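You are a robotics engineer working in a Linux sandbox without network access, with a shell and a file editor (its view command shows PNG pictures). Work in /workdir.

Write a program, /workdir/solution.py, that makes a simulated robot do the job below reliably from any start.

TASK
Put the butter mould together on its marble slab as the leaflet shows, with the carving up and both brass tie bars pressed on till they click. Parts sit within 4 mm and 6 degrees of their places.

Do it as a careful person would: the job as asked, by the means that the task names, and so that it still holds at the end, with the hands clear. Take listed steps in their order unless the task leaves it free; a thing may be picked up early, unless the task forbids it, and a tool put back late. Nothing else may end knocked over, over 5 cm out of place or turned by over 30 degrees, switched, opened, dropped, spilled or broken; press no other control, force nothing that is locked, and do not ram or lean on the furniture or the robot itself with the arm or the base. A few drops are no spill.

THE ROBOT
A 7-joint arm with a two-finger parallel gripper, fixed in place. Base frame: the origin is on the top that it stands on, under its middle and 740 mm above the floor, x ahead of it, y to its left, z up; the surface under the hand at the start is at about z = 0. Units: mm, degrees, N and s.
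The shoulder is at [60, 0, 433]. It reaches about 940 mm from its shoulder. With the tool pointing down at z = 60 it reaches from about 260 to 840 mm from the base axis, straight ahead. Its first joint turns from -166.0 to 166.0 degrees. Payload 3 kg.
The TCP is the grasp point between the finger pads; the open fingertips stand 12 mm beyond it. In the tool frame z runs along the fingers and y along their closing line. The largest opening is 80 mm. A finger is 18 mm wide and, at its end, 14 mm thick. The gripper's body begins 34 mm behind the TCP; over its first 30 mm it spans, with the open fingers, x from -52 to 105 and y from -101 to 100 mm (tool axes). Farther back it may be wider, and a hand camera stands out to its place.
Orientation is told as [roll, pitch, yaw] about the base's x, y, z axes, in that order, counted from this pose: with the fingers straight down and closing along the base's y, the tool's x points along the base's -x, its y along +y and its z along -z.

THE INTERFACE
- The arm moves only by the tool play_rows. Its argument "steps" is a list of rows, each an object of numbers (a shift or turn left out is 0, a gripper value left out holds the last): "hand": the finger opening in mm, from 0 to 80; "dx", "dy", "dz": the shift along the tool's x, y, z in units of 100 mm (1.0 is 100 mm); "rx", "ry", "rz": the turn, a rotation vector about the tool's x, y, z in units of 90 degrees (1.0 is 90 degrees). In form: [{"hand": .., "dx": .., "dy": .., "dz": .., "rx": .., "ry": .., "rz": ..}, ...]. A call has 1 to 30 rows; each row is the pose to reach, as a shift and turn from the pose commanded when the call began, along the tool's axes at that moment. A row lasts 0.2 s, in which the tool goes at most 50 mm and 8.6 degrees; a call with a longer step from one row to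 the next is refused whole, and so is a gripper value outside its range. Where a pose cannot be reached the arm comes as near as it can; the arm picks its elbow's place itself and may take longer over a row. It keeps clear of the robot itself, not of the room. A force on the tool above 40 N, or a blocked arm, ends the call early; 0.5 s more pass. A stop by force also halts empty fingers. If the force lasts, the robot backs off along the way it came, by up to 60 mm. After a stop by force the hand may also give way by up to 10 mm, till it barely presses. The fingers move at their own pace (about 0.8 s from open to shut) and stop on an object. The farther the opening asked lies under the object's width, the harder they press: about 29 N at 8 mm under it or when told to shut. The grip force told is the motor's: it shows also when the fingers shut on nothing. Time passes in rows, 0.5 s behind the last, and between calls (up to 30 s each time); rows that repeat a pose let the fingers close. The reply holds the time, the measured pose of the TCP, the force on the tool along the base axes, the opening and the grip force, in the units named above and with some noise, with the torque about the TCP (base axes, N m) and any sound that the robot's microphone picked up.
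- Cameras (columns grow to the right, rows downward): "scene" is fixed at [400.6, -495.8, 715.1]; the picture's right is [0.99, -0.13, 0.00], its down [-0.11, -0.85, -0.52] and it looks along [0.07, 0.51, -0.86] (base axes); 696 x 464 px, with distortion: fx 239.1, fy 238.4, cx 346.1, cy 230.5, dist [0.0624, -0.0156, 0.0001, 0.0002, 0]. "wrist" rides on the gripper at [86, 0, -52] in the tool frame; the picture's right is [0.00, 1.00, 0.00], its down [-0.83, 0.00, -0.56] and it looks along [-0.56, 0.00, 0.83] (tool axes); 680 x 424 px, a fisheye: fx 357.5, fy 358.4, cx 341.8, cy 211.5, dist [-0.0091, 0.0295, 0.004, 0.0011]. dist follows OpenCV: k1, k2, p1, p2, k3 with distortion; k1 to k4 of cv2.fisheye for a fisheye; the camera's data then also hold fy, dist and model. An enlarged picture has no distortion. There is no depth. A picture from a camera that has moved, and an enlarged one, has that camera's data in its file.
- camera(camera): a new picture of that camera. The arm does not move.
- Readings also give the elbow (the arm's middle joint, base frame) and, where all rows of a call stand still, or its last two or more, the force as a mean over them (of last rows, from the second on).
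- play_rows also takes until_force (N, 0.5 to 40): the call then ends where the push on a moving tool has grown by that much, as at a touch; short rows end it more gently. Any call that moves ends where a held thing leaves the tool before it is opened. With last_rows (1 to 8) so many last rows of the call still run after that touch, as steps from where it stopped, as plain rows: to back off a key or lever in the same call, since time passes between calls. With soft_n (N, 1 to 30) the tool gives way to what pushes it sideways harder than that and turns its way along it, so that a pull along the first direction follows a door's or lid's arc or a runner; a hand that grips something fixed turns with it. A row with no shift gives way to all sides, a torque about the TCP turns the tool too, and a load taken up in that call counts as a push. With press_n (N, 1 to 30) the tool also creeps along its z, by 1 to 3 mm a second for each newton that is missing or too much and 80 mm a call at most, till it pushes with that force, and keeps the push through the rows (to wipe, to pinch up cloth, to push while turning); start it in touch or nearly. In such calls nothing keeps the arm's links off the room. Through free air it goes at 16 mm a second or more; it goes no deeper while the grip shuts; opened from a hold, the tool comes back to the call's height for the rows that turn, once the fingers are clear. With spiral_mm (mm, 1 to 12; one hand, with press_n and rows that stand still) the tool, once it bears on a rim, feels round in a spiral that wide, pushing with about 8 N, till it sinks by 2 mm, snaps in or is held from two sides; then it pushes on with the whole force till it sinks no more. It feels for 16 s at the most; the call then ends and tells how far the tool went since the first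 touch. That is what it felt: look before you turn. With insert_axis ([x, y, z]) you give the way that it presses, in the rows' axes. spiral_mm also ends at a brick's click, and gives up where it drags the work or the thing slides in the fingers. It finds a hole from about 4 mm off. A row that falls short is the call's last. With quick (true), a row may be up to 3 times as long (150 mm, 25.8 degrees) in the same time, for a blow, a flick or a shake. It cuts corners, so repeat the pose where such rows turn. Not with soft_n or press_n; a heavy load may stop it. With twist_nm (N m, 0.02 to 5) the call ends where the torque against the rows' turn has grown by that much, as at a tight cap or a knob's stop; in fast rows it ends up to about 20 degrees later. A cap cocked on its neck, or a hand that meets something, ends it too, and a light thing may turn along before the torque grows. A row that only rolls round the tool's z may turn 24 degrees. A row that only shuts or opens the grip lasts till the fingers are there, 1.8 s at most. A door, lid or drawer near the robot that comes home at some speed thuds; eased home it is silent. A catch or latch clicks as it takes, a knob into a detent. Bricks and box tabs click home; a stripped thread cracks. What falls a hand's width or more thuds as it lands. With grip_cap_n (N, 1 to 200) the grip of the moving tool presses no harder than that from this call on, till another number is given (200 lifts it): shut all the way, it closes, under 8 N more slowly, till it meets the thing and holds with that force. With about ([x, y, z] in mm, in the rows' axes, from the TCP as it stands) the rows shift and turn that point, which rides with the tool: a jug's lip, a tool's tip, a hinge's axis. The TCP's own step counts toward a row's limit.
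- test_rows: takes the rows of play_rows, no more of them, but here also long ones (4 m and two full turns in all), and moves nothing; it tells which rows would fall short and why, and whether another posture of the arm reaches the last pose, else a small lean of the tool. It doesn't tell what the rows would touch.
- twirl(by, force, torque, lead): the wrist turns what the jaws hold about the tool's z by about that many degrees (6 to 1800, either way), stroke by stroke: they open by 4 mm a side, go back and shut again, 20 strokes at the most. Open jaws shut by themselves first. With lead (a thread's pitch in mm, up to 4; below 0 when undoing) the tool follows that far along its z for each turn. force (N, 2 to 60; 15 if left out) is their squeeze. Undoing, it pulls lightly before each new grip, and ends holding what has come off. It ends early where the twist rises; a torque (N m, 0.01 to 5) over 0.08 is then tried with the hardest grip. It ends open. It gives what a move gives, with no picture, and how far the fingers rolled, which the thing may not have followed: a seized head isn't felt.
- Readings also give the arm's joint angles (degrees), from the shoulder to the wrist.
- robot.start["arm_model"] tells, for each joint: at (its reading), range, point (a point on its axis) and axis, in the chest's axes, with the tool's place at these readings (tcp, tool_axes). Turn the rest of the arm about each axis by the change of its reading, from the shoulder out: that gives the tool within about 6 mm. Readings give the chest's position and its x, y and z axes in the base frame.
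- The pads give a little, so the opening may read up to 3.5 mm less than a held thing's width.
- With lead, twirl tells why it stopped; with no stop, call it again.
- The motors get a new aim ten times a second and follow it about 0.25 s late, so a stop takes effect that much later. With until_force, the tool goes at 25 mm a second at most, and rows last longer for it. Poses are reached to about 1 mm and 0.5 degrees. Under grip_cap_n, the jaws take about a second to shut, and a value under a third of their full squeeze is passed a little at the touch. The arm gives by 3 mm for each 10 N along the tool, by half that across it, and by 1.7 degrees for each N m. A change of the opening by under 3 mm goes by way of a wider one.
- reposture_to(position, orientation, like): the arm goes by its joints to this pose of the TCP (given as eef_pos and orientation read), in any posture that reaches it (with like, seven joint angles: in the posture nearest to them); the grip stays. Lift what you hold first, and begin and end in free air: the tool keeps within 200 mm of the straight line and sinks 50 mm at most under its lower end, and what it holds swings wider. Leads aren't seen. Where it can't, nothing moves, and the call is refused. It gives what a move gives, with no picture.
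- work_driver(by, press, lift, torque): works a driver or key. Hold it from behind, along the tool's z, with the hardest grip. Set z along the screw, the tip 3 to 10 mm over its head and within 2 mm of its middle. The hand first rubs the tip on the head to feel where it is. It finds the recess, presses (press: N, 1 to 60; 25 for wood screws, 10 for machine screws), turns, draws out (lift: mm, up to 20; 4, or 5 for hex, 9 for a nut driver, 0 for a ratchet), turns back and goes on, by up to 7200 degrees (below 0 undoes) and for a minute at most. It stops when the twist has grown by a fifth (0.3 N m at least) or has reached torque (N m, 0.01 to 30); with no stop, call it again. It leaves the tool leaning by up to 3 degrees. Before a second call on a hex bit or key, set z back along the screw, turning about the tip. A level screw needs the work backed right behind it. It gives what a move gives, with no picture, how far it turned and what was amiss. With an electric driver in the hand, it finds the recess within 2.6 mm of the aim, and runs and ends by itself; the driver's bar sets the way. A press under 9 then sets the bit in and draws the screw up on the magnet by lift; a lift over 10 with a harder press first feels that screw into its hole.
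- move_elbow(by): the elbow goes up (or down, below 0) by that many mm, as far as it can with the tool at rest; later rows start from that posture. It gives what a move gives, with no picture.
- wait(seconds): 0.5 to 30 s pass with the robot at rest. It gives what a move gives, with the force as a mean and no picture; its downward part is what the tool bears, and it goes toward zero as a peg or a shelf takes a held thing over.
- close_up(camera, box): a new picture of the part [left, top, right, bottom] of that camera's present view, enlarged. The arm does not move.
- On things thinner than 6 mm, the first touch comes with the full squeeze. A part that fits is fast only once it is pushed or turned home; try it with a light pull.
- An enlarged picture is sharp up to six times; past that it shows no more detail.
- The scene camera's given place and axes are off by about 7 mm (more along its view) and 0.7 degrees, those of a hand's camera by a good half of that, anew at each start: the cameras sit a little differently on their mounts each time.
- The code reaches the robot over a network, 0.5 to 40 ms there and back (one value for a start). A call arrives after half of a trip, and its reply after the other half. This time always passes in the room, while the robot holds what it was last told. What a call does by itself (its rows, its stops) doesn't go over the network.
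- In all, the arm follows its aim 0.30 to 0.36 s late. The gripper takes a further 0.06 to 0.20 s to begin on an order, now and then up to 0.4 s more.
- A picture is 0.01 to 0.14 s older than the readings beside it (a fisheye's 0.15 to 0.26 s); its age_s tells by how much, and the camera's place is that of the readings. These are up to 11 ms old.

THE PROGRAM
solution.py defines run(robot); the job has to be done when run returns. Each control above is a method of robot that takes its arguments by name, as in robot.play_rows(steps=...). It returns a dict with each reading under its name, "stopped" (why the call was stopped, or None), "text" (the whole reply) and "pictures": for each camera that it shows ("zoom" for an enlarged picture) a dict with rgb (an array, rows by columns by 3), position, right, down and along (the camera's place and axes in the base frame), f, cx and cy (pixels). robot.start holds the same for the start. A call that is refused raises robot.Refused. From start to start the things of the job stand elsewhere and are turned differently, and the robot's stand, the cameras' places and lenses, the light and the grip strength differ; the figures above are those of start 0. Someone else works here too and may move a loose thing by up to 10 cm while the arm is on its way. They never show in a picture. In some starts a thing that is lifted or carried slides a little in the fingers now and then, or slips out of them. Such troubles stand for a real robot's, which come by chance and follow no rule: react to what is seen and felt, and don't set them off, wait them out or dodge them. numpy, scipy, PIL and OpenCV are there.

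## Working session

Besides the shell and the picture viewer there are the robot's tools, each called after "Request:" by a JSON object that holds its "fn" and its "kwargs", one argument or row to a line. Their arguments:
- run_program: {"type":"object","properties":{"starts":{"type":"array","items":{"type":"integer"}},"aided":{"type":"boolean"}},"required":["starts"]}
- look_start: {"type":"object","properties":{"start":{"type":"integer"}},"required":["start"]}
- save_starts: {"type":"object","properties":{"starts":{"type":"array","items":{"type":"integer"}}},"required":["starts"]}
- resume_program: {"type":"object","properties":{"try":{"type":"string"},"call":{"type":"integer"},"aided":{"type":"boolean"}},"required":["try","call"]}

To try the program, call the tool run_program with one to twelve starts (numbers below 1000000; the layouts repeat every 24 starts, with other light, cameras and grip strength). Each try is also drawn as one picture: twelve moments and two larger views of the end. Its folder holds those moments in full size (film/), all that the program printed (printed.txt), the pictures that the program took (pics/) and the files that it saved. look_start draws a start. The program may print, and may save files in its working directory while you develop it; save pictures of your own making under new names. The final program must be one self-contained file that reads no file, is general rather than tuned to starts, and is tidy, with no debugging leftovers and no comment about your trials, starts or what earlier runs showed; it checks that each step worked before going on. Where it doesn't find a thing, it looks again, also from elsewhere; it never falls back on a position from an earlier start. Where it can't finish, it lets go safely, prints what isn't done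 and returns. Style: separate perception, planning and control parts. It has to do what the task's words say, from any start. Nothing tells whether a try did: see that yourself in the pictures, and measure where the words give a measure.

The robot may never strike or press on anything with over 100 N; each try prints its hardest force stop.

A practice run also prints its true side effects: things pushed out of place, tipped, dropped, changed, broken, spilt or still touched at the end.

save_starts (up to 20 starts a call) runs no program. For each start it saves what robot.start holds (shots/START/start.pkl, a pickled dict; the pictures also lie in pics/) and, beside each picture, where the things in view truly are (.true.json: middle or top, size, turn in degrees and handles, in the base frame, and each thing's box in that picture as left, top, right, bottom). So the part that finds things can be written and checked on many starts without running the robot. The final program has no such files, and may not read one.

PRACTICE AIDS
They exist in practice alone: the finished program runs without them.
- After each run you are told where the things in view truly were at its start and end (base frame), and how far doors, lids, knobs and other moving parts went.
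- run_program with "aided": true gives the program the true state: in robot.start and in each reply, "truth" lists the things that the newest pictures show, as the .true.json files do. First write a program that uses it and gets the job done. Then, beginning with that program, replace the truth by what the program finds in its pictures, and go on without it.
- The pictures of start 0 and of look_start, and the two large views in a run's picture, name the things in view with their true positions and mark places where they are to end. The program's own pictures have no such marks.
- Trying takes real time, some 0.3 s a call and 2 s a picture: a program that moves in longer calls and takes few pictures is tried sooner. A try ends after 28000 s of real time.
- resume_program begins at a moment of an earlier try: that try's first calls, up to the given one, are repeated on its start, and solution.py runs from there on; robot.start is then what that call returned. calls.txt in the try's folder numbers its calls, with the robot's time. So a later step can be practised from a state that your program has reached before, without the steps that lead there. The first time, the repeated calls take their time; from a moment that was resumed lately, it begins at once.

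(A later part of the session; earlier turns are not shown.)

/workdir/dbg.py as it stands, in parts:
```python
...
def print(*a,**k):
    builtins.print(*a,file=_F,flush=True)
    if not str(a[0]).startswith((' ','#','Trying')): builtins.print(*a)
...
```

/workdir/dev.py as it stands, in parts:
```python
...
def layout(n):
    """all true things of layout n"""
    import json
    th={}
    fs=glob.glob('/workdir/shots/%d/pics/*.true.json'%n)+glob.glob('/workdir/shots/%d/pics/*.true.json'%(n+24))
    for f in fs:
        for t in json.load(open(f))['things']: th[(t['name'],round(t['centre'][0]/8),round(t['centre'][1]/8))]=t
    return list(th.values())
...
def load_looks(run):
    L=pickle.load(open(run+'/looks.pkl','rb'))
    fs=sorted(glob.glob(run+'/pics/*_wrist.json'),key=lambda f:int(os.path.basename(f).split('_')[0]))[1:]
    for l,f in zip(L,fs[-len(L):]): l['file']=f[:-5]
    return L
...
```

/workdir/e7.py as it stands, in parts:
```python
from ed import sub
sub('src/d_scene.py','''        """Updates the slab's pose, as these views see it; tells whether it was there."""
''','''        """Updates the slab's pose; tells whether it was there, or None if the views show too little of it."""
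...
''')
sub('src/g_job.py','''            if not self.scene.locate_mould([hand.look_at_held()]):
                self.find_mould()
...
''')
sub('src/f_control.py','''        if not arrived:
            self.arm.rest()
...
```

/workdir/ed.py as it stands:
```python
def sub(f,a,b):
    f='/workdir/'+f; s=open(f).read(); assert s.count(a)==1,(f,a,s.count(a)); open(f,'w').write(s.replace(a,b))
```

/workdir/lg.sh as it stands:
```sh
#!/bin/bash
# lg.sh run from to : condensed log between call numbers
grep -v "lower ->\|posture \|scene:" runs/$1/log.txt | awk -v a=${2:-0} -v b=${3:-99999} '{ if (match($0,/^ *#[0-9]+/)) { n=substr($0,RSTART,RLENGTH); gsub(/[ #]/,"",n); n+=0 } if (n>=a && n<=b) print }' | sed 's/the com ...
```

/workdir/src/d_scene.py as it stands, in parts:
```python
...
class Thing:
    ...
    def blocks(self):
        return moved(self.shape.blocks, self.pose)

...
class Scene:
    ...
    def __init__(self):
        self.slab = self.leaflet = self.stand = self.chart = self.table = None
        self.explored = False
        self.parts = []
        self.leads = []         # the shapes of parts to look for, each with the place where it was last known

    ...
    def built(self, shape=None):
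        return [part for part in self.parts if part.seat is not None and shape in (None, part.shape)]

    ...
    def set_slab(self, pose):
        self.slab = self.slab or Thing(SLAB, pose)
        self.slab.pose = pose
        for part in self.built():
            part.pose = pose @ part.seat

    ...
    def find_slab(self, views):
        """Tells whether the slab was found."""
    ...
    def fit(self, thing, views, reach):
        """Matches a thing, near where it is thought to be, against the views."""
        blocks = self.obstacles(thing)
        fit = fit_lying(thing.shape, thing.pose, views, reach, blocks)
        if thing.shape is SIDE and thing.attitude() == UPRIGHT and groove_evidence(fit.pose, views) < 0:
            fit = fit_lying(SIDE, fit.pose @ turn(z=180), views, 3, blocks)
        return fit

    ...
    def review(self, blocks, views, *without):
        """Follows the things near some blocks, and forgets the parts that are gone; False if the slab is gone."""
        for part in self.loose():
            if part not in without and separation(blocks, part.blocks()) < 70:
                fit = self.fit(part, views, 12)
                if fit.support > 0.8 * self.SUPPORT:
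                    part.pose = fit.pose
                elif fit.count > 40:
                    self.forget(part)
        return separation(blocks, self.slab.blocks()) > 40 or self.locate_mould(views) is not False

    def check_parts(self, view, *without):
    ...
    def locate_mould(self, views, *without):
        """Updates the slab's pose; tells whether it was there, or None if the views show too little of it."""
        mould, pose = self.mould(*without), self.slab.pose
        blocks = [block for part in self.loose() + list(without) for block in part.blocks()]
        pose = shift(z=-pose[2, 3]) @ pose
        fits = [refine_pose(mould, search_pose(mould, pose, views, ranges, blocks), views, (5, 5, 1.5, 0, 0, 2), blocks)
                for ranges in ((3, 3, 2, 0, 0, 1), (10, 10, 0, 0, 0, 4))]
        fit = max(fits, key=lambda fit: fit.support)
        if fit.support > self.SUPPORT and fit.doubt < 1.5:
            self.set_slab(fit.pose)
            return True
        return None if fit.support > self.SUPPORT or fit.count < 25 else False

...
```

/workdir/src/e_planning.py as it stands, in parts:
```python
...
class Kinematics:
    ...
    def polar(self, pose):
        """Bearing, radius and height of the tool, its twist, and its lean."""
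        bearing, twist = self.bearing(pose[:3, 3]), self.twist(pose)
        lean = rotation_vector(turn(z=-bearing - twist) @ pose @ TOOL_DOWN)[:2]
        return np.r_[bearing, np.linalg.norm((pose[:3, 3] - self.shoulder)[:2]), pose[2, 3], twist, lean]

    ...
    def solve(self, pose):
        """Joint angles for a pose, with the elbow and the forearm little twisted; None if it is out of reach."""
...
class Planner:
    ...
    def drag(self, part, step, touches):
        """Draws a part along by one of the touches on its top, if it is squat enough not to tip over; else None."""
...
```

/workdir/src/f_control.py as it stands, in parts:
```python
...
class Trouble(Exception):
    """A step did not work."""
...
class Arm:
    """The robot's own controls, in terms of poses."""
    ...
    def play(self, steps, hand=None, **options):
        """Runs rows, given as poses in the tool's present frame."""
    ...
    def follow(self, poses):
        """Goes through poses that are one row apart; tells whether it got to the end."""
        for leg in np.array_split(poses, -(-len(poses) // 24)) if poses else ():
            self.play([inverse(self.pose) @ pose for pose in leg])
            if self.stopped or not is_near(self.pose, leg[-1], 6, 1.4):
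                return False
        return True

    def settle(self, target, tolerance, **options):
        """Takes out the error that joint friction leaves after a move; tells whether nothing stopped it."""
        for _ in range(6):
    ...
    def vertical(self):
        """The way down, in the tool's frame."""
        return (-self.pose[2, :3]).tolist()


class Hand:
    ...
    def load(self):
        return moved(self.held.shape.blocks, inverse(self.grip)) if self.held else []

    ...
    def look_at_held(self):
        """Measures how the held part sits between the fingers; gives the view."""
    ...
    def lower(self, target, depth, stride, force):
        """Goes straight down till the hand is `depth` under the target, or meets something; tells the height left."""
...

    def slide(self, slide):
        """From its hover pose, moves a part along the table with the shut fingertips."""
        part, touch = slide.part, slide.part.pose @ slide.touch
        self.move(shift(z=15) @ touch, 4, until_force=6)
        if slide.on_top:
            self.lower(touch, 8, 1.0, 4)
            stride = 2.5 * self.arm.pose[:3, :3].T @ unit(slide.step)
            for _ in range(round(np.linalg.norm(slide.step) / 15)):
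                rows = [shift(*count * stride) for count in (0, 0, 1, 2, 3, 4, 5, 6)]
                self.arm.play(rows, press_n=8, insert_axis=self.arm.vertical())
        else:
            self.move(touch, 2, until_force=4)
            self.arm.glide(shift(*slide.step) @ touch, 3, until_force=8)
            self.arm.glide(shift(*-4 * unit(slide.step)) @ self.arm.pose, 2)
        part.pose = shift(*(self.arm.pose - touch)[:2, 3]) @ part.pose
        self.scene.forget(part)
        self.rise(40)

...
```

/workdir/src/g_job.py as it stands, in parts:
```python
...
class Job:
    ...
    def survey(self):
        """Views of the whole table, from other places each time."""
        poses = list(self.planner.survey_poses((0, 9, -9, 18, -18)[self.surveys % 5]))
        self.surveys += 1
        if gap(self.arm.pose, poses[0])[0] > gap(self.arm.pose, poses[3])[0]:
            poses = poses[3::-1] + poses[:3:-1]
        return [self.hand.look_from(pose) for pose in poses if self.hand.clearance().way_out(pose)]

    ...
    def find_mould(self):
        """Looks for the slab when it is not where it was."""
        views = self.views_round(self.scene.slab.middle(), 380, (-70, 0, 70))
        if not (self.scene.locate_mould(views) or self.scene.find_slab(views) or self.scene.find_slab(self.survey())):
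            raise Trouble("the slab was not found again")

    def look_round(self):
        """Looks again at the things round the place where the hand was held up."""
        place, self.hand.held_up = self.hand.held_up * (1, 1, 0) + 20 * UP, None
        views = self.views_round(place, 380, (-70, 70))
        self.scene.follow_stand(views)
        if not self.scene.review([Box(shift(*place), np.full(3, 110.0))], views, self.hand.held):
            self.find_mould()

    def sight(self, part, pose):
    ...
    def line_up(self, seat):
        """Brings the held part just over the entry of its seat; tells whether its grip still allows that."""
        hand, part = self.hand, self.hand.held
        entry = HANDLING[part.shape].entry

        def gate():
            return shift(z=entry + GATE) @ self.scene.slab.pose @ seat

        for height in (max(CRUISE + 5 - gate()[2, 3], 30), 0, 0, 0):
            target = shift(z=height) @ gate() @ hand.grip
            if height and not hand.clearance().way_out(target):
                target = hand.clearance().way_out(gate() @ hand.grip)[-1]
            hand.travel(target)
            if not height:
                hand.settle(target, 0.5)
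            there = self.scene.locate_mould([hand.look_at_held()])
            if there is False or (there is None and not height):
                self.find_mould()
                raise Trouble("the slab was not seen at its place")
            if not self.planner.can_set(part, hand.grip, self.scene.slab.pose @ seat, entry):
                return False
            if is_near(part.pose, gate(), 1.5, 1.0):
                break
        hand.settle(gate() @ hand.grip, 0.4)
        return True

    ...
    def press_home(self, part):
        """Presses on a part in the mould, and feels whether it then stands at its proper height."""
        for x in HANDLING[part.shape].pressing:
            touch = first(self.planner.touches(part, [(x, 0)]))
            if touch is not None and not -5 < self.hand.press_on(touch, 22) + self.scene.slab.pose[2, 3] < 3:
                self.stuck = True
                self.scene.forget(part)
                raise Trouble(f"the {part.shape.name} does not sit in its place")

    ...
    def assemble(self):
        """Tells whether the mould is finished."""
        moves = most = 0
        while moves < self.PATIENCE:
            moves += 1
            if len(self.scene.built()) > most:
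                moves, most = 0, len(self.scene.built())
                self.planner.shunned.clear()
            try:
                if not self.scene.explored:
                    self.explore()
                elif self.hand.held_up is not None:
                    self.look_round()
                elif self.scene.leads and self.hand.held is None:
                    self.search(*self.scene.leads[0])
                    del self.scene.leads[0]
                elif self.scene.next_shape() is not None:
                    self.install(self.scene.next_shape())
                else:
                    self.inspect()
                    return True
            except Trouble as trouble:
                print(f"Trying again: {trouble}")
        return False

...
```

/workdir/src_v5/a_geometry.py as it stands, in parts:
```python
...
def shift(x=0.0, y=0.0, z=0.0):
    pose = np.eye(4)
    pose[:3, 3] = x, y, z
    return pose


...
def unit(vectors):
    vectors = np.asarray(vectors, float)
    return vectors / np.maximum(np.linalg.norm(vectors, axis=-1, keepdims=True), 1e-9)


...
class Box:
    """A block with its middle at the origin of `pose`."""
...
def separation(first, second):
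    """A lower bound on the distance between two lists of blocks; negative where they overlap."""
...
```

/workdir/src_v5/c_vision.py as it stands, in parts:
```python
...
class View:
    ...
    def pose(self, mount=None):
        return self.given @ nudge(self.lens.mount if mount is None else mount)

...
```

```bash
cd /workdir && export OMP_NUM_THREADS=1 OPENBLAS_NUM_THREADS=1 && python3 - <<'E'
from dev import *
for n in range(24):
    L=layout(n)
    print(n,[(t['name'].split()[-1],int(np.hypot(*t['centre'][:2]))) for t in L if np.hypot(*t['centre'][:2])<290])
E
grep -l "slide(" runs/02[3-9]_*/log.txt runs/030_*/log.txt | xargs grep -c "slide(" ; cat dev_plan.py | head -70
```

```text
0 [('plate', 231), ('bar', 281)]
1 [('plate', 219)]
2 []
3 []
4 [('plate', 261), ('bar', 229)]
5 [('plate', 255), ('bar', 248)]
6 [('bar', 177)]
7 [('plate', 253)]
8 []
9 [('bar', 267)]
10 [('plate', 213)]
11 [('plate', 200)]
12 [('plate', 257), ('bar', 269)]
13 [('bar', 285)]
14 [('plate', 201), ('press', 281), ('bar', 248)]
15 [('bar', 285)]
16 [('bar', 201), ('bar', 285)]
17 [('bar', 280)]
18 [('bar', 276)]
19 [('plate', 205), ('bar', 210)]
20 [('plate', 247), ('bar', 239)]
21 [('bar', 215)]
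22 [('plate', 266), ('bar', 269)]
23 [('bar', 272)]
runs/023_start10/log.txt:1
runs/023_start22/log.txt:4
runs/024_start25/log.txt:1
runs/024_start34/log.txt:3
runs/024_start35/log.txt:2
runs/024_start38/log.txt:1
runs/024_start43/log.txt:1
runs/028_start51/log.txt:1
runs/028_start58/log.txt:1
runs/028_start65/log.txt:1
runs/029_start49/log.txt:1
runs/029_start56/log.txt:1
runs/029_start58/log.txt:1
runs/029_start62/log.txt:1
runs/029_start70/log.txt:1
runs/030_start49/log.txt:2
runs/030_start67/log.txt:2
runs/030_start70/log.txt:1
from dev import *
import json
def true_scene(n):
    th=layout(n)
    for f in glob.glob('runs/0*_start%d/survey.pkl'%n): th+= [t for w in pickle.load(open(f,'rb'))[0] for t in w['truth']]
    sc=Scene(); seen=[]; sc.table_margin=lambda p:100
    for t in th:
        if any(u['name']==t['name'] and np.linalg.norm(np.subtract(u['centre'],t['centre']))<10 for u in seen): continue
        seen.append(t); T=true_pose(t)
        if 'slab' in t['name']: sc.set_slab(T)
        elif 'leaflet' in t['name']: sc.leaflet=Thing(LEAFLET,T@shift(y=-97))
        elif 'stand' in t['name']: sc.stand=Thing(STAND,T)
        else: sc.parts.append(Thing(SH[t['name']],T))
    return sc

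def plan_layout(n,K):
    sc=true_scene(n); P=Planner(K,sc); out=[]; t0=time.time()
    def reach(pose,opening,part=None,load=()):
        C=P.clearance(opening,part,load=load); l=C.way_out(pose); return l
    for shape in (PLATE,SIDE,SIDE,END,END,BAR,BAR,PRESS):
        if not sc.loose(shape): out.append('--'); continue
        note=''; g=None
        for k in range(6):
            gs=[g for g in map(P.grasp_to_advance,sc.loose(shape)) if g]
            if gs: g=min(gs,key=lambda g:g.awkwardness); break
            m,part=P.next_move(sc.loose(shape)) or (None,None)
            if m is None: break
            away=None if m.part is part else part.middle()
            if isinstance(m,Slide):
                note+='[%s %d lean %d at %s%s]'%('drag' if m.on_top else 'push',np.linalg.norm(m.step),np.degrees(np.arccos(-m.touch[2,2])),transform(m.touch,(0,0,12))[:2].round(),'' if reach(shift(z=40)@part.pose@m.touch,0) else '!!landing'); part.pose=shift(*m.step)@part.pose
            else:
                pl=P.parking(m.part,m.grip,away); note+='[park %s %s]'%(m.part.shape.name,None if pl is None else pl[:2,3].round())
                if pl is None: break
                m.part.pose=m.part.shape.righted(pl)
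        if not g: out.append('!!FAIL '+shape.name+note); part=sc.loose(shape)[0]; part.seat=[s for s in HANDLING[shape].seats if sc.is_free(s,shape)][0]; sc.set_slab(sc.slab.pose); continue
        seat=P.seat_for(g.part,g.grip); H=HANDLING[shape]
        load=moved(shape.blocks,inverse(g.grip))
        l1=reach(g.hover(),g.opening()); l2=reach(shift(z=HOVER)@g.pick(),g.width(),g.part,load)
        l3=reach(shift(z=H.entry+GATE)@sc.slab.pose@seat@g.grip,g.width(),g.part,load)
        if any(l is None for l in(l1,l2,l3)): note+='!!landing%s'%[l is not None for l in(l1,l2,l3)]
        elif P.clearance(g.width(),g.part,load=load).route(l2[-1],l3[-1]) is None: note+='!!route'
        pitch=np.degrees(np.arcsin(g.grip[0,2])); roll=gap(g.grip,g.closing)[1]
        out.append(note+('ok' if g.awkwardness<4 else '%s(o%d h%d p%d r%d%s)'%(shape.name[:4],round(g.grip[0,3]),g.grip[2,3],round(pitch),round(roll),'S' if roll>1 and g.part.pose[2,3]>3 else '')))
        g.part.seat=seat; sc.set_slab(sc.slab.pose)
    return '%d %s %.0fs '%(n,'' if sc.leaflet else 'noleaf',time.time()-t0)+' '.join(out)
K=Kinematics(pickle.load(open('shots/9/start.pkl','rb')))
def _f(n): return plan_layout(n,K)
if __name__=='__main__':
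    from multiprocessing import Pool
    with Pool(2) as p:
        for r in p.imap(_f,list(map(int,sys.argv[1:])) if sys.argv[1:] else range(24)): print(r,flush=True)
```

```bash
cd /workdir && for f in runs/02[89]_*/log.txt runs/030_*/log.txt runs/024_*/log.txt; do grep -q "slide(" $f && { echo "== $f"; grep -v "posture \|orient\|stand moved" $f | awk '/slide\(/{p=1} p{print} /fallen/{p=0}' | sed 's/  */ /g; s/(the readings.*//' | cut -c1-170; }; done
```

```text
== runs/028_start51/log.txt
#322 t537 slide(Slide(side board at [353.3 366.8] by [55.2 23.4]))
 side board -> True [ 1.4 -0. -0.5 -0. -0.3 -0. ] sup 0.67 n343 d0.1
 lower -> 3.7 [-0.9 -0.1]
#336 t593 search(side board, [409.3 364.6 20. ])
 fallen side board -> [403.2 363.4 9. ] att 2 up [ 0. 100. 0.] true ([403.0, 364.0, 9.0], 90, [0.0, 18.0])
== runs/028_start58/log.txt
#140 t294 slide(Slide(carved plate at [194.2 88.1] by [106.7 -54.9]))
 carved plate -> True [-0.8 0.5 0. -0. 0. 0.1] sup 0.90 n229 d0.2
 lower -> -0.1 [-0.6 0.7]
#164 t379 search(carved plate, [299.7 32.5 20. ])
 #167 play_rows pos [371.5, 133.4, 210.0] op 0.0: out of reach, approached as far as the arm can: row 9 (row 9: joint 5, 6 at its end (1 is at the shoulder); short by 5.0
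 fallen carved plate -> [300.7 33. 8. ] att 0 up [ 0. 0. 100.] true ([302.0, 33.0, 8.0], 0, [0.0, 16.0])
== runs/028_start65/log.txt
#176 t296 slide(Slide(carved plate at [216.6 340. ] by [-60. 1.2]))
 carved plate -> True [-1.4 -0.8 -0.1 0. 0.3 -1.8] sup 0.50 n263 d0.2
 lower -> -3.4 [-0.1 -0.2]
#190 t353 search(carved plate, [158.2 340.2 20. ])
 fallen carved plate -> [155.9 340.6 8. ] att 2 up [ 0. 0. -100.] true ([155.0, 339.0, 8.0], 0, [0.0, 16.0])
== runs/029_start49/log.txt
#88 t176 slide(Slide(carved plate at [215.2 36.5] by [90. -0.7]))
 carved plate -> True [ 1.3 -0.4 0. -0. 0. -0. ] sup 0.89 n306 d0.2
 lower -> 0.2 [0.2 0.6]
#107 t251 search(carved plate, [304.5 37.1 20. ])
 fallen carved plate -> [302.6 37.3 8. ] att 2 up [ 0. 0. -100.] true ([303.0, 39.0, 8.0], 0, [0.0, 16.0])
== runs/029_start56/log.txt
#145 t260 slide(Slide(side board at [439.7 584. ] by [-29.2 -7. ]))
 side board -> True [ 0.1 -0. 0.7 0. 0.1 -0. ] sup 0.91 n303 d0.1
 lower -> -0.0 [-0.1 -0.4]
#156 t310 search(side board, [387.1 583.7 20. ])
 fallen side board -> [385.4 582.8 9. ] att 2 up [ 0. -100. 0.] true ([385.0, 583.0, 9.0], 90, [0.0, 18.0])
== runs/029_start58/log.txt
#189 t420 slide(Slide(carved plate at [193.5 86.8] by [85.5 28.2]))
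 carved plate -> True [ 0.6 -0.5 0. 0. -0. -0.2] sup 0.86 n266 d0.2
 lower -> 0.3 [-0.4 -0.7]
#205 t485 search(carved plate, [278.3 115.7 20. ])
 fallen carved plate -> [273.6 111.8 8. ] att 0 up [ 0. -0. 100.] true ([275.0, 112.0, 8.0], 0, [0.0, 16.0])
== runs/029_start62/log.txt
#775 t1490 slide(Slide(tie bar at [ 274.4 -283.7] by [-34.5 49.1]))
 tie bar -> True [0. 0.6 0. 0. 0. 0.2] sup 0.87 n183 d0.2
 lower -> 0.4 [-0.1 -0.6]
#788 t1525 search(tie bar, [ 241.6 -237.6 20. ])
 fallen tie bar -> [ 241. -236.5 8. ] att 2 up [ 0. 100. -0.] true ([242.0, -237.0, 8.0], 0, [0.0, 16.0])
== runs/029_start70/log.txt
#565 t1062 slide(Slide(tie bar at [434.5 -89.2] by [-150. -0.9]))
 tie bar -> True [-0.1 -0. 0.2 0. -0.1 0. ] sup 0.84 n169 d0.2
 lower -> 0.4 [-0.4 0.5]
#586 t1136 search(tie bar, [286.8 -98.4 20. ])
 fallen tie bar -> [285.1 -98.1 8. ] att 2 up [ 0. -0. -100.] true ([286.0, -99.0, 8.0], 90, [0.0, 16.0])
== runs/030_start49/log.txt
#102 t200 slide(Slide(carved plate at [215.4 37.1] by [ 82.9 -35.1]))
 carved plate -> True [-0. -0.9 0. -0. -0. -0. ] sup 0.88 n292 d0.1
 lower -> 0.4 [0. 0.5]
 #118 play_rows pos [291.6, -4.4, 30.5] op 0.1: stopped in row 5: the force on the tool passed its limit at 40 N 
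#120 t268 search(carved plate, [285.4 7.6 20. ])
 fallen carved plate -> [286. 5. 8.] att 2 up [ 0. -0. -100.] true ([286.0, 6.0, 8.0], 0, [0.0, 16.0])
#544 t1018 slide(Slide(tie bar at [228.3 360.7] by [-119.9 5.6]))
 tie bar -> True [-0.4 1.3 -0. 0. -0. 0.1] sup 0.95 n150 d0.2
 lower -> 0.4 [-0.1 -0.4]
#561 t1071 search(tie bar, [108.6 368.6 20. ])
 fallen tie bar -> [115.3 368.5 8. ] att 2 up [ 0. 100. 0.] true ([115.0, 370.0, 8.0], 90, [0.0, 16.0])
== runs/030_start67/log.txt
#116 t248 slide(Slide(carved plate at [203.9 -7.1] by [ 82.7 -125.2]))
 carved plate -> True [ 0.8 -0.5 0. 0. -0. 0.1] sup 0.77 n336 d0.1
 lower -> -8.4 [-2.8 -0.8]
 #126 play_rows pos [237.6, 10.8, 14.8] op 0.1: stopped in row 6: the force on the tool passed its limit at 40 N 
 #135 play_rows pos [311.7, -100.9, 15.6] op 0.1: stopped in row 8: the force on the tool passed its limit at 40 N 
#136 t324 search(carved plate, [ 281.3 -122.2 20. ])
 fallen carved plate -> [153.3 -87.5 8. ] att 0 up [ -0. 0. 100.] true ([154.0, -89.0, 8.0], 0, [0.0, 16.0])
#155 t362 slide(Slide(carved plate at [153.8 -87.8] by [126.1 -81.2]))
 carved plate -> True [ 0.5 0.5 0. -0. 0. -0.2] sup 0.91 n229 d0.2
 lower -> 0.2 [0.1 0.1]
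#175 t437 search(carved plate, [ 278.3 -167.1 20. ])
 fallen carved plate -> [ 237.2 -138.9 8. ] att 2 up [ 0. 0. -100.] true ([238.0, -140.0, 8.0], 0, [0.0, 16.0])
== runs/030_start70/log.txt
#551 t913 slide(Slide(tie bar at [379.4 204.5] by [-67.3 59.8]))
 tie bar -> True [-0.1 0. -0.2 0. -0. 0. ] sup 0.84 n169 d0.2
 lower -> 0.4 [ 0.1 -0.4]
 #567 play_rows pos [323.1, 251.7, 28.1] op 8.4: stopped in row 7: the force on the tool passed its limit at 40 N 
#568 t977 search(tie bar, [323.1 251.7 20. ])
 fallen tie bar -> [329.6 252.1 8. ] att 2 up [ 0. 100. -0.] true ([330.0, 251.0, 8.0], 90, [0.0, 16.0])
== runs/024_start25/log.txt
#98 t185 slide(Slide(carved plate at [213.6 37.7] by [ 82.9 -35. ]))
 carved plate -> True [-0.2 -1.7 0. 0. 0. -0.5] sup 0.92 n290 d0.2
 lower -> 0.4 [-0.5 1.7]
#112 t255 search(carved plate, [297.7 2.3 20. ])
 fallen carved plate -> [288.3 7.7 8. ] att 0 up [ -0. -0. 100.] true ([290.0, 9.0, 8.0], 0, [0.0, 16.0])
== runs/024_start34/log.txt
#91 t176 slide(Slide(carved plate at [194.2 88.9] by [106.7 -54.8]))
 carved plate -> True [-1.4 -0.8 0. 0. 0. -0.1] sup 0.85 n229 d0.2
 lower -> 0.2 [-0.3 -0.3]
 #108 play_rows pos [209.8, 89.5, 31.0] op 0.0: stopped in row 5: the force on the tool passed its limit at 40 N 
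 #109 play_rows pos [209.3, 89.3, 30.8] op 0.0: stopped in row 1: the force on the tool passed its limit at 40 N 
Trying again: the hand was held up on its way
#110 t245 search(carved plate, [200.1 86.4 20. ])
 #114 play_rows pos [301.0, 237.3, 201.7] op 0.0: out of reach, approached as far as the arm can: row 6 (row 6: joint 5, 6 at its end (1 is at the shoulder); short by 5.0
 fallen carved plate -> [195.9 85.5 8. ] att 2 up [ -0. -0. -100.] true ([196.0, 86.0, 8.0], 0, [0.0, 16.0])
#148 t323 slide(Slide(carved plate at [195.9 85.5] by [106.6 -55.2]))
 carved plate -> True [ 0.7 0. 0. 0. -0. -0.2] sup 0.88 n242 d0.2
 lower -> 0.1 [-0. 1.4]
 #158 play_rows pos [236.0, 74.0, 30.7] op 0.0: stopped in row 12: the force on the tool passed its limit at 40 N 
#159 t374 search(carved plate, [226.5 69.8 20. ])
 #163 play_rows pos [339.0, 193.3, 202.7] op 0.0: out of reach, approached as far as the arm can: row 7 (row 7: joint 5, 6 at its end (1 is at the shoulder); short by 4.0
 fallen carved plate -> [223.2 71.5 8. ] att 2 up [ -0. 0. -100.] true ([223.0, 71.0, 8.0], 0, [0.0, 16.0])
#195 t446 slide(Slide(carved plate at [223.1 71.7] by [ 79.7 -41.9]))
 carved plate -> True [-0.7 -0.2 0. -0. 0. -0.3] sup 0.86 n342 d0.1
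 lower -> 0.4 [0.2 0.7]
 #205 play_rows pos [286.3, 49.6, 29.8] op 0.0: stopped in row 23: the force on the tool passed its limit at 40 N 
#206 t502 search(carved plate, [278.4 42.2 20. ])
 fallen carved plate -> [265.1 47.9 8. ] att 0 up [ 0. 0. 100.] true ([265.0, 48.0, 8.0], 0, [0.0, 16.0])
== runs/024_start35/log.txt
#342 t586 slide(Slide(end board at [792.6 322.9] by [ 11. -27.9]))
 end board -> True [ 0.2 0. -0.1 0. -0. -0. ] sup 0.69 n178 d0.2
 lower -> 0.3 [-0.4 -0.7]
#354 t639 search(end board, [815.3 274.1 20. ])
 fallen end board -> [813.5 271. 5. ] att 2 up [ 0. 100. 0.] true ([813.0, 271.0, 5.0], 90, [0.0, 10.0])
#376 t683 slide(Slide(end board at [803.8 295.3] by [-139.4 -55.5]))
 end board -> True [-0.2 -0. 0.6 -0. -0.3 -0. ] sup 0.77 n186 d0.2
 lower -> 0.1 [ 0.4 -0.1]
#388 t737 search(end board, [677.6 215.3 20. ])
 fallen end board -> [673.7 215.5 5. ] att 2 up [ 0. 100. 0.] true ([673.0, 216.0, 5.0], 90, [0.0, 10.0])
== runs/024_start38/log.txt
#679 t1318 slide(Slide(tie bar at [ 273.6 -283.8] by [-12.9 58.6]))
 tie bar -> True [-2.5 0.3 0. 0. 0. -0.2] sup 0.92 n169 d0.2
 lower -> 0.5 [-0.1 0.3]
#693 t1351 search(tie bar, [ 264.5 -228.6 20. ])
 fallen tie bar -> [ 263.4 -226.4 8. ] att 2 up [ 0. 0. -100.] true ([263.0, -227.0, 8.0], 0, [0.0, 16.0])
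== runs/024_start43/log.txt
#96 t206 slide(Slide(carved plate at [205.2 -9.5] by [ 66.3 -100. ]))
 carved plate -> True [ 1.5 1.1 0. -0. 0. 0.4] sup 0.92 n292 d0.1
 lower -> 0.2 [ 0.7 -0.1]
#107 t268 search(carved plate, [ 271.9 -106.9 20. ])
 fallen carved plate -> [ 270.5 -106.2 8. ] att 0 up [ -0. -0. 100.] true ([270.0, -105.0, 8.0], 0, [0.0, 16.0])
```

```bash
cd /workdir && cat > e8.py <<'E'
from ed import sub
sub('src/d_scene.py','''        self.explored = False
        self.parts = []''','''        self.explored = False
        self.slab_lost = False  # whether the slab was missed at its place, and has not been looked for since
        self.parts = []''')
sub('src/d_scene.py','''        self.slab.pose = pose
        for part in self.built():''','''        self.slab.pose, self.slab_lost = pose, False
        for part in self.built():''')
sub('src/d_scene.py','''"""Follows the things near some blocks, and forgets the parts that are gone; False if the slab is gone."""''',
'''"""Follows the things near some blocks, and notes those that are gone."""''')
sub('src/d_scene.py','''        return separation(blocks, self.slab.blocks()) > 40 or self.locate_mould(views) is not False
''','''        if separation(blocks, self.slab.blocks()) < 40:
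            self.locate_mould(views)
''')
sub('src/d_scene.py','''"""Updates the slab's pose; tells whether it was there, or None if the views show too little of it."""''',
'''"""Updates the slab's pose, or notes that it is gone; tells whether the views fixed its pose."""''')
sub('src/d_scene.py','''            return True
        return None if fit.support > self.SUPPORT or fit.count < 25 else False
''','''            return True
        self.slab_lost |= fit.support <= self.SUPPORT and fit.count >= 25
        return False
''')
sub('src/g_job.py','''        if not (self.scene.locate_mould(views) or self.scene.find_slab(views) or self.scene.find_slab(self.survey())):
            raise Trouble("the slab was not found again")
''','''        if not (self.scene.locate_mould(views) or self.scene.find_slab(views) or self.scene.find_slab(self.survey())):
            self.scene.slab_lost = False
            raise Trouble("the slab was not found again")
''')
sub('src/g_job.py','''        if not self.scene.review([Box(shift(*place), np.full(3, 110.0))], views, self.hand.held):
            self.find_mould()
''','''        self.scene.review([Box(shift(*place), np.full(3, 110.0))], views, self.hand.held)
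''')
sub('src/g_job.py','''            there = self.scene.locate_mould([hand.look_at_held()])
            if there is False or (there is None and not height):
                self.find_mould()
                raise Trouble("the slab was not seen at its place")
''','''            seen = self.scene.locate_mould([hand.look_at_held()])
            if self.scene.slab_lost or not (seen or height):
                self.scene.slab_lost = True
                raise Trouble("the slab was not seen at its place")
''')
sub('src/g_job.py','''                    self.look_round()
                elif self.scene.leads''','''                    self.look_round()
                elif self.scene.slab_lost:
                    self.find_mould()
                elif self.scene.leads''')
sub('src/f_control.py','''            self.lower(touch, 8, 1.0, 4)
            stride = 2.5 * self.arm.pose[:3, :3].T @ unit(slide.step)
            for _ in range(round(np.linalg.norm(slide.step) / 15)):
                rows = [shift(*count * stride) for count in (0, 0, 1, 2, 3, 4, 5, 6)]
                self.arm.play(rows, press_n=8, insert_axis=self.arm.vertical())
        else:
''','''            self.drag(touch, slide.step)
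        else:
''')
sub('src/f_control.py','''    def slide(self, slide):
''','''    def drag(self, touch, step):
        """Presses on a part's top and draws it along, as long as the fingertips stay on it and nothing stops them."""
        self.lower(touch, 8, 1.0, 4)
        stride = 2.5 * self.arm.pose[:3, :3].T @ unit(step)
        rows = [shift(*count * stride) for count in (0, 0, 1, 2, 3, 4, 5, 6)]
        for _ in range(round(np.linalg.norm(step) / 15)):
            if self.arm.pose[2, 3] < touch[2, 3] - 6:
                break
            self.arm.play(rows, press_n=8, insert_axis=self.arm.vertical())
            if self.arm.stopped:
                break

    def slide(self, slide):
''')
E
python3 e8.py && grep -n "locate_mould\|review(" src/*.py && cat build.sh && cat probe2.py | head -40
```

```text
src/d_scene.py:400:    def review(self, blocks, views, *without):
src/d_scene.py:410:            self.locate_mould(views)
src/d_scene.py:443:    def locate_mould(self, views, *without):
src/d_scene.py:489:        self.locate_mould(views, part)
src/g_job.py:103:        self.scene.review(part.blocks(), views, part)
src/g_job.py:112:        if not (self.scene.locate_mould(views) or self.scene.find_slab(views) or self.scene.find_slab(self.survey())):
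src/g_job.py:121:        self.scene.review([Box(shift(*place), np.full(3, 110.0))], views, self.hand.held)
src/g_job.py:193:            seen = self.scene.locate_mould([hand.look_at_held()])
#!/bin/bash
# build.sh [extra dev files]
cd /workdir; LC_ALL=C; export LC_ALL
cat $(ls src/*.py | sort) "$@" > solution.py && (cd /tmp && python3 -c "import sys; sys.path.insert(0,'/workdir'); import solution") && wc -l solution.py

import pickle
def run(robot):
    arm=Arm(robot); K=arm.kinematics; rng=np.random.default_rng(1); out=[]
    arm.glide(shift(z=400-arm.pose[2,3])@arm.pose,40)
    C=Clearance(K,[],30)
    for yaw in (0,60,120,180,240,300):
        home=shift(420,0,380)@turn(z=yaw)@TOOL_DOWN; q=K.solve(home)
        if q is None: continue
        arm.swing_to(home,q); n=0
        while n<70:
            r=rng.uniform(130,300); z=rng.choice([15,30,60,100,130,160]); pitch=rng.choice([0,0,10,-10,20,-20,30,-30,40,-40]); b=rng.uniform(-25,25)
            T=shift(60+r*np.cos(np.radians(b)),r*np.sin(np.radians(b)),z)@turn(z=yaw+b+rng.uniform(-30,30))@turn(y=pitch)@TOOL_DOWN
            if not C.fits(T,3): continue
            n+=1
            way=[shift(*(140*C.outward(T)+60*UP))@T,shift(z=50)@T,T]
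            rows=[]
            for w in way:
                st=inverse(arm.pose)@w; v=np.r_[st[:3,3]/100,rotation_vector(st)/90]; rows.append(dict(zip(("dx","dy","dz","rx","ry","rz"),v.tolist())))
            rep=robot.test_rows(steps=rows); out.append((T,way,rep['text']))
        pickle.dump(out,open('probe.pkl','wb'))
    print(out[0][2]); print(out[1][2])
```

```bash
cd /workdir && python3 - <<'E'
from ed import sub
sub('src/g_job.py','''        """Presses on a part in the mould, and feels whether it then stands at its proper height."""
''','''        """Presses on a part in the mould, and feels whether it then stands at its proper height."""
        if self.scene.slab_lost:
            self.find_mould()
''')
E
cat > probe3.py <<'E'

np.set_printoptions(precision=1,suppress=True,linewidth=200)
def run(robot):
    arm=Arm(robot); K=Kinematics(robot.start)
    print('joints',arm.joints,'solve',K.solve(arm.pose),'polar',K.polar(arm.pose),'range',robot.start['arm_model']['range'], 'mid',K.middle_twist)
E
./build.sh probe3.py; sed -n 402,424p runs/030_start49/calls.txt | tr '\n' ';'; export OMP_NUM_THREADS=1; python3 - <<'E'
from dev import *
L=load_looks('runs/030_start49')
K=Kinematics(pickle.load(open('shots/1/start.pkl','rb')))
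print(pickle.load(open('shots/1/start.pkl','rb'))['arm_model']['range'],K.middle_twist)
for l in L:
    if 385<l['n']<460: print(l['n'],l['by'][-2:],K.polar(l['tool']),K.solve(l['tool']))
E
```

```text
2673 solution.py
402 787.5 s play_rows;403 789.5 s play_rows;404 791.6 s play_rows;405 792.8 s play_rows;406 799.4 s play_rows;407 800.9 s reposture_to;408 801.8 s reposture_to;409 803.0 s wait;410 803.0 s camera;411 807.9 s play_rows;412 808.9 s play_rows;413 809.9 s play_rows;414 811.0 s play_rows;415 812.0 s play_rows;416 813.1 s play_rows;417 814.1 s play_rows;418 817.0 s play_rows;419 818.0 s play_rows;420 818.9 s play_rows;421 820.0 s play_rows;422 820.9 s play_rows;423 822.7 s reposture_to;424 824.3 s reposture_to;[[-164.0, 164.0], [-99.0, 99.0], [-164.0, 164.0], [6.0, 174.0], [-164.0, 164.0], [-33.0, 179.0], [-209.0, 119.0]] 45.0
392 ['g', 'insert'] [ 49.67 387.08 121.2   76.03   0.    -0.4 ] [ 48.62  19.51   1.   155.54   0.79   4.84 -76.93]
399 ['sight', 'look_from'] [ -5.8  404.77  98.3   33.45   0.29 -20.2 ] [-34.14  33.18  16.84 156.41 -16.05 -22.58 -33.06]
415 ['line_up', 'look_at_held'] [ 36.29 262.03 139.    94.29  -0.1  -20.  ] [  31.86    6.86    5.98  167.8    72.61   20.22 -164.47]
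458 ['put_aside', 'look_at_held'] [ 64.13 373.76 102.5  -63.48  -0.29 -19.7 ] [114.33  32.9  -33.35 158.63  15.    -8.8   70.13]
```

Request:
{"fn": "resume_program", "kwargs": {
  "try": "030_start49",
  "call": 410
}}

```text
start 49: the program ran to its end; ended at 789 s after 0 calls; force stops 0; side effects: bm tie0 is still touched; picture: runs/031_start49/film.png
truly, at the start (base frame, mm): marble slab middle [250.0, 252.0, 43.0], turned -145.0 degrees; carved plate middle [216.0, 39.0, 8.0], turned -68.0 degrees; grooved side board middle [223.0, 685.0, 26.0], turned 0.0 degrees; dark end board middle [266.0, 463.0, 32.0], turned -87.0 degrees; grooved side board middle [465.0, 646.0, 26.0], turned 64.0 degrees; dark end board middle [268.0, 419.0, 32.0], turned -87.0 degrees; butter press middle [321.0, 38.0, 37.0], turned -100.0 degrees; brass tie bar middle [491.0, -26.0, 8.0], turned -62.0 degrees; brass tie bar middle [368.0, -87.0, 8.0], turned -145.0 degrees; board stand middle [265.0, 491.0, 9.0], turned -87.0 degrees; butter mould leaflet middle [537.0, 278.0, 133.0], turned -99.0 degrees
truly, at the end (base frame, mm): marble slab middle [250.0, 252.0, 43.0], turned -145.0 degrees; carved plate middle [250.0, 252.0, 32.0], turned 35.0 degrees; grooved side board middle [228.0, 284.0, 50.0], turned -145.0 degrees; dark end board middle [299.0, 287.0, 50.0], turned -145.0 degrees; grooved side board middle [273.0, 220.0, 50.0], turned 35.0 degrees; dark end board middle [268.0, 418.0, 32.0], turned -87.0 degrees; butter press middle [344.0, 111.0, 37.0], turned -100.0 degrees; brass tie bar middle [271.0, 156.0, 129.0], turned 41.0 degrees; brass tie bar middle [311.0, 295.0, 84.0], turned 36.0 degrees; butter mould leaflet middle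 [537.0, 278.0, 133.0], turned -99.0 degrees; board stand middle [265.0, 490.0, 9.0], turned -87.0 degrees
joints [  21.1   26.1  -13.6  152.3 -118.3  -26.3   -3.4] solve [  31.8    7.     6.   167.7   73.2   20.2 -165. ] polar [ 36.2 262.2 138.7  94.3  -0.3 -20. ] range [[-164.0, 164.0], [-99.0, 99.0], [-164.0, 164.0], [6.0, 174.0], [-164.0, 164.0], [-33.0, 179.0], [-209.0, 119.0]] mid 45.0
```

```bash
cd /workdir && W=170 ./lg.sh 030_start49 255 405 | grep -v "REFUSED"; export OMP_NUM_THREADS=1; python3 - <<'E'
from dev import *
L=load_looks('runs/030_start49')
for l in L:
    if 340<l['n']<420: print(l['n'],[(t['name'][:8],t['centre']) for t in l['truth'] if 'end' in t['name'] or 'bar' in t['name']])
E
```

```text
#270 t526 insert(P([ 0. 39. 24.] 180))
 mould -> True [-0.2 0. 0.2] z0.6 sup 0.74 n568 d0.1
 seating [ 0.4 0.9 0.1 0.6 -0.2 0.1] sup 0.94 n211 d0.8
#279 t546 take(G(end board at [266. 461.3] grip [-12. 0. 40.] [ 0. 0. 180.] roll 0))
 end board -> True [-0.4 1.2 -0. 0. -0. 0.1] sup 0.72 n74 d0.5
 FORCED MOVE of slab by 19, 13 deg at built 3
#289 t569 line_up(P([60. 0. 24.] -90))
 end board -> True [-0. -0.2 -0.2 0.2 -0.2 -0.4] sup 0.81 n94 d0.8
 mould -> False [0. 0. 0.] z0.6 nofit 0.14/0.3 0.14/0.4
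#293 t573 find_mould()
 mould -> False [0. 0. 0.] z0.6 nofit 0.17/0.1 0.19/0.1
Trying again: the slab was not seen at its place
#304 t593 line_up(P([60. 0. 24.] -90))
 end board -> True [-0.2 0. -0.3 0. -0.6 0.1] sup 0.75 n93 d0.8
 mould -> True [ 0.3 0.4 -0.1] z-0.1 sup 0.79 n814 d0.1
 end board -> True [-0. -0.1 -0.6 -0. -0.3 -0.1] sup 0.77 n92 d0.8
 mould -> True [ 0. -0.2 -0. ] z-0.0 sup 0.82 n670 d0.1
#312 t606 insert(P([60. 0. 24.] -90))
 mould -> True [ 0.2 -0.3 0. ] z0.1 sup 0.76 n711 d0.1
 seating [-0.7 -0. 0.3 -0. -1. 1.3] sup 0.61 n60 d1.7
#320 t623 take(G(end board at [267.4 417.3] grip [-12. 0. 52.] [ 0. 0. 180.] roll 0))
 end board -> True [ 0.4 0.9 0. 0. -0. -0.1] sup 0.81 n74 d0.4
#330 t643 line_up(P([-60. 0. 24.] -90))
 end board -> True [-0.3 0.3 -0.3 0.9 0.4 0.1] sup 0.73 n98 d0.6
 mould -> True [-0.1 -0.1 -0. ] z-0.1 sup 0.72 n847 d0.1
 end board -> True [-0.3 0.2 -0.1 0.1 -0. -0.2] sup 0.78 n98 d0.6
 mould -> True [0.2 0.4 0. ] z-0.0 sup 0.76 n783 d0.1
#350 t674 insert(P([-60. 0. 24.] -90))
#351 t677 feel_in()
 #352 play_rows pos [191.9, 227.8, 75.5] op 9.3: the tool went since the first touch: [-3.0, 0.1, -0.6]
 mould -> True [-0.5 0. 0.1] z0.2 sup 0.70 n859 d0.1
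 seating [-0.1 -0.4 1.4 0.2 -0.4 -0.9] sup 0.75 n62 d1.6
#357 t707 take(G(tie bar at [368.2 -88.4] grip [ 0. 0. 15.] [ 0. 0. 180.] roll 0))
 tie bar -> True [ 1.1 0.4 0. -0. 0. -0. ] sup 0.95 n115 d0.2
#371 t735 line_up(P([75. 0. 76.] -90))
 tie bar -> True [-0.4 -0.2 -0.4 0.1 -0.3 -0.2] sup 0.93 n81 d0.7
 mould -> True [ 0. 0.4 -0. ] z0.4 sup 0.66 n815 d0.1
 tie bar -> True [ 0.2 -0.1 -0.1 0. -0.2 0. ] sup 0.95 n81 d0.7
 mould -> True [-0.3 0.1 0. ] z0.3 sup 0.69 n718 d0.1
#386 t756 insert(P([75. 0. 76.] -90))
 #388 play_rows pos [310.3, 296.0, 90.6] op 16.0: heard: snap | stopped in row 7: F, as far along as the tool got
 mould -> True [ 0.3 -0.3 -0.1] z0.2 sup 0.69 n763 d0.1
 seating [-1.2 0.1 -1.1 0.2 0.9 0.2] sup 0.90 n122 d0.7
#392 t766 take(G(tie bar at [489.2 -27.5] grip [ 0. 0. 18.1] [ 0. -20. 0.] roll 0))
 tie bar -> True [ 1.1 -0.4 0. -0. 0. 0.1] sup 0.98 n129 d0.3
 FORCED MOVE of slab by 93, 6 deg at built 6
#404 t792 line_up(P([-75. 0. 76.] 90))
344 [('dark end', [299.0, 286.0, 50.0]), ('dark end', [202.0, 217.0, 108.0]), ('brass ti', [491.0, -26.0, 8.0]), ('brass ti', [368.0, -87.0, 8.0])]
357 [('dark end', [299.0, 286.0, 50.0]), ('dark end', [199.0, 217.0, 50.0]), ('brass ti', [491.0, -26.0, 8.0]), ('brass ti', [368.0, -87.0, 8.0])]
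365 [('dark end', [299.0, 286.0, 50.0]), ('dark end', [199.0, 217.0, 50.0]), ('brass ti', [491.0, -26.0, 8.0]), ('brass ti', [368.0, -87.0, 8.0])]
378 [('dark end', [299.0, 286.0, 50.0]), ('dark end', [199.0, 217.0, 50.0]), ('brass ti', [491.0, -26.0, 8.0]), ('brass ti', [311.0, 295.0, 129.0])]
383 [('dark end', [299.0, 286.0, 50.0]), ('dark end', [199.0, 217.0, 50.0]), ('brass ti', [491.0, -26.0, 8.0]), ('brass ti', [311.0, 295.0, 100.0])]
392 [('dark end', [299.0, 286.0, 50.0]), ('dark end', [199.0, 217.0, 50.0]), ('brass ti', [491.0, -26.0, 8.0]), ('brass ti', [311.0, 295.0, 84.0])]
399 [('dark end', [299.0, 286.0, 50.0]), ('dark end', [199.0, 217.0, 50.0]), ('brass ti', [491.0, -26.0, 8.0]), ('brass ti', [311.0, 295.0, 84.0])]
415 [('dark end', [299.0, 286.0, 50.0]), ('dark end', [199.0, 217.0, 50.0]), ('brass ti', [271.0, 156.0, 129.0]), ('brass ti', [311.0, 295.0, 84.0])]
```

```bash
cd /workdir && awk '/^#392/{p=1} p{print} /^#438/{exit}' runs/030_start49/log.txt | cut -c1-170 | head -30; echo; echo "posture mismatches / no way, all recent runs:"; grep -c "finds no way" runs/02[4-9]_*/log.txt runs/030_*/log.txt | grep -v ":0"; grep -h "posture \[" runs/02[89]_*/log.txt runs/030_*/log.txt | python3 -c "
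import sys,re,numpy as np
for l in sys.stdin:
    v=[float(x) for x in re.findall(r'-?\d+\.',l)]
    if len(v)==14 and abs(v[4]-v[11])>70: print(l.rstrip())
"
```

```text
#392 t766 take(G(tie bar at [489.2 -27.5] grip [ 0.   0.  18.1] [  0. -20.   0.] roll 0))
     tie bar -> True [ 1.1 -0.4  0.  -0.   0.   0.1] sup 0.98 n129 d0.3
     FORCED MOVE of slab by 93, 6 deg at built 6
#404 t792 line_up(P([-75.   0.  76.] 90))
   #409 REFUSED reposture_to it found no way there; nothing moved
   #410 REFUSED reposture_to it found no way there; nothing moved
   #411 REFUSED reposture_to it found no way there; nothing moved
   #412 REFUSED reposture_to it found no way there; nothing moved
   #413 REFUSED reposture_to it found no way there; nothing moved
     posture [  21.   26.  -13.  152. -119.  -26.   -2.] [  32.    7.    6.  168.   73.   20. -164.]
     tie bar -> True [ 1.1  0.1  0.   0.2 -0.2 -0.6] sup 0.81 n49 d0.6
     mould -> False [0. 0. 0.] z0.2 nofit 0.11/0.6 0.16/0.5
#415 t803 find_mould()
   #416 play_rows pos [367.4, 267.0, 185.6] op 15.9: out of reach, approached as far as the arm can: row 12 (row 12: joint 6, 7 at its end (1 is at the shoulder); short b
   #417 REFUSED reposture_to it found no way there; nothing moved
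   #418 REFUSED reposture_to it found no way there; nothing moved
   #419 REFUSED reposture_to it found no way there; nothing moved
   #420 REFUSED reposture_to it found no way there; nothing moved
   #421 play_rows pos [369.7, 268.9, 189.2] op 15.9: out of reach, approached as far as the arm can: row 1 (row 1: joint 6, 7 at its end (1 is at the shoulder); short by 
   #422 play_rows pos [370.3, 269.5, 188.3] op 15.9: out of reach, approached as far as the arm can: row 1 (row 1: joint 6, 7 at its end (1 is at the shoulder); short by 
   #423 REFUSED reposture_to it found no way there; nothing moved
   #424 REFUSED reposture_to it found no way there; nothing moved
   #425 REFUSED reposture_to it found no way there; nothing moved
   #426 REFUSED reposture_to it found no way there; nothing moved
   #427 play_rows pos [373.1, 270.7, 192.1] op 15.9: out of reach, approached as far as the arm can: row 1 (row 1: joint 6, 7 at its end (1 is at the shoulder); short by 
   #428 play_rows pos [372.4, 271.5, 191.3] op 15.9: out of reach, approached as far as the arm can: row 1 (row 1: joint 6, 7 at its end (1 is at the shoulder); short by 
   #429 REFUSED reposture_to it found no way there; nothing moved
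   #430 REFUSED reposture_to it found no way there; nothing moved
   #431 REFUSED reposture_to it found no way there; nothing moved
   #432 REFUSED reposture_to it found no way there; nothing moved

posture mismatches / no way, all recent runs:
runs/029_start49/log.txt:1
runs/030_start49/log.txt:1
runs/030_start61/log.txt:1
runs/030_start70/log.txt:2
     posture [  21.   26.  -13.  152. -119.  -26.   -2.] [  32.    7.    6.  168.   73.   20. -164.]
     posture [   8.   44.   14.  101.  148.  -33. -107.] [ 25.  28. -12. 137.  -9.   9.  53.]
```

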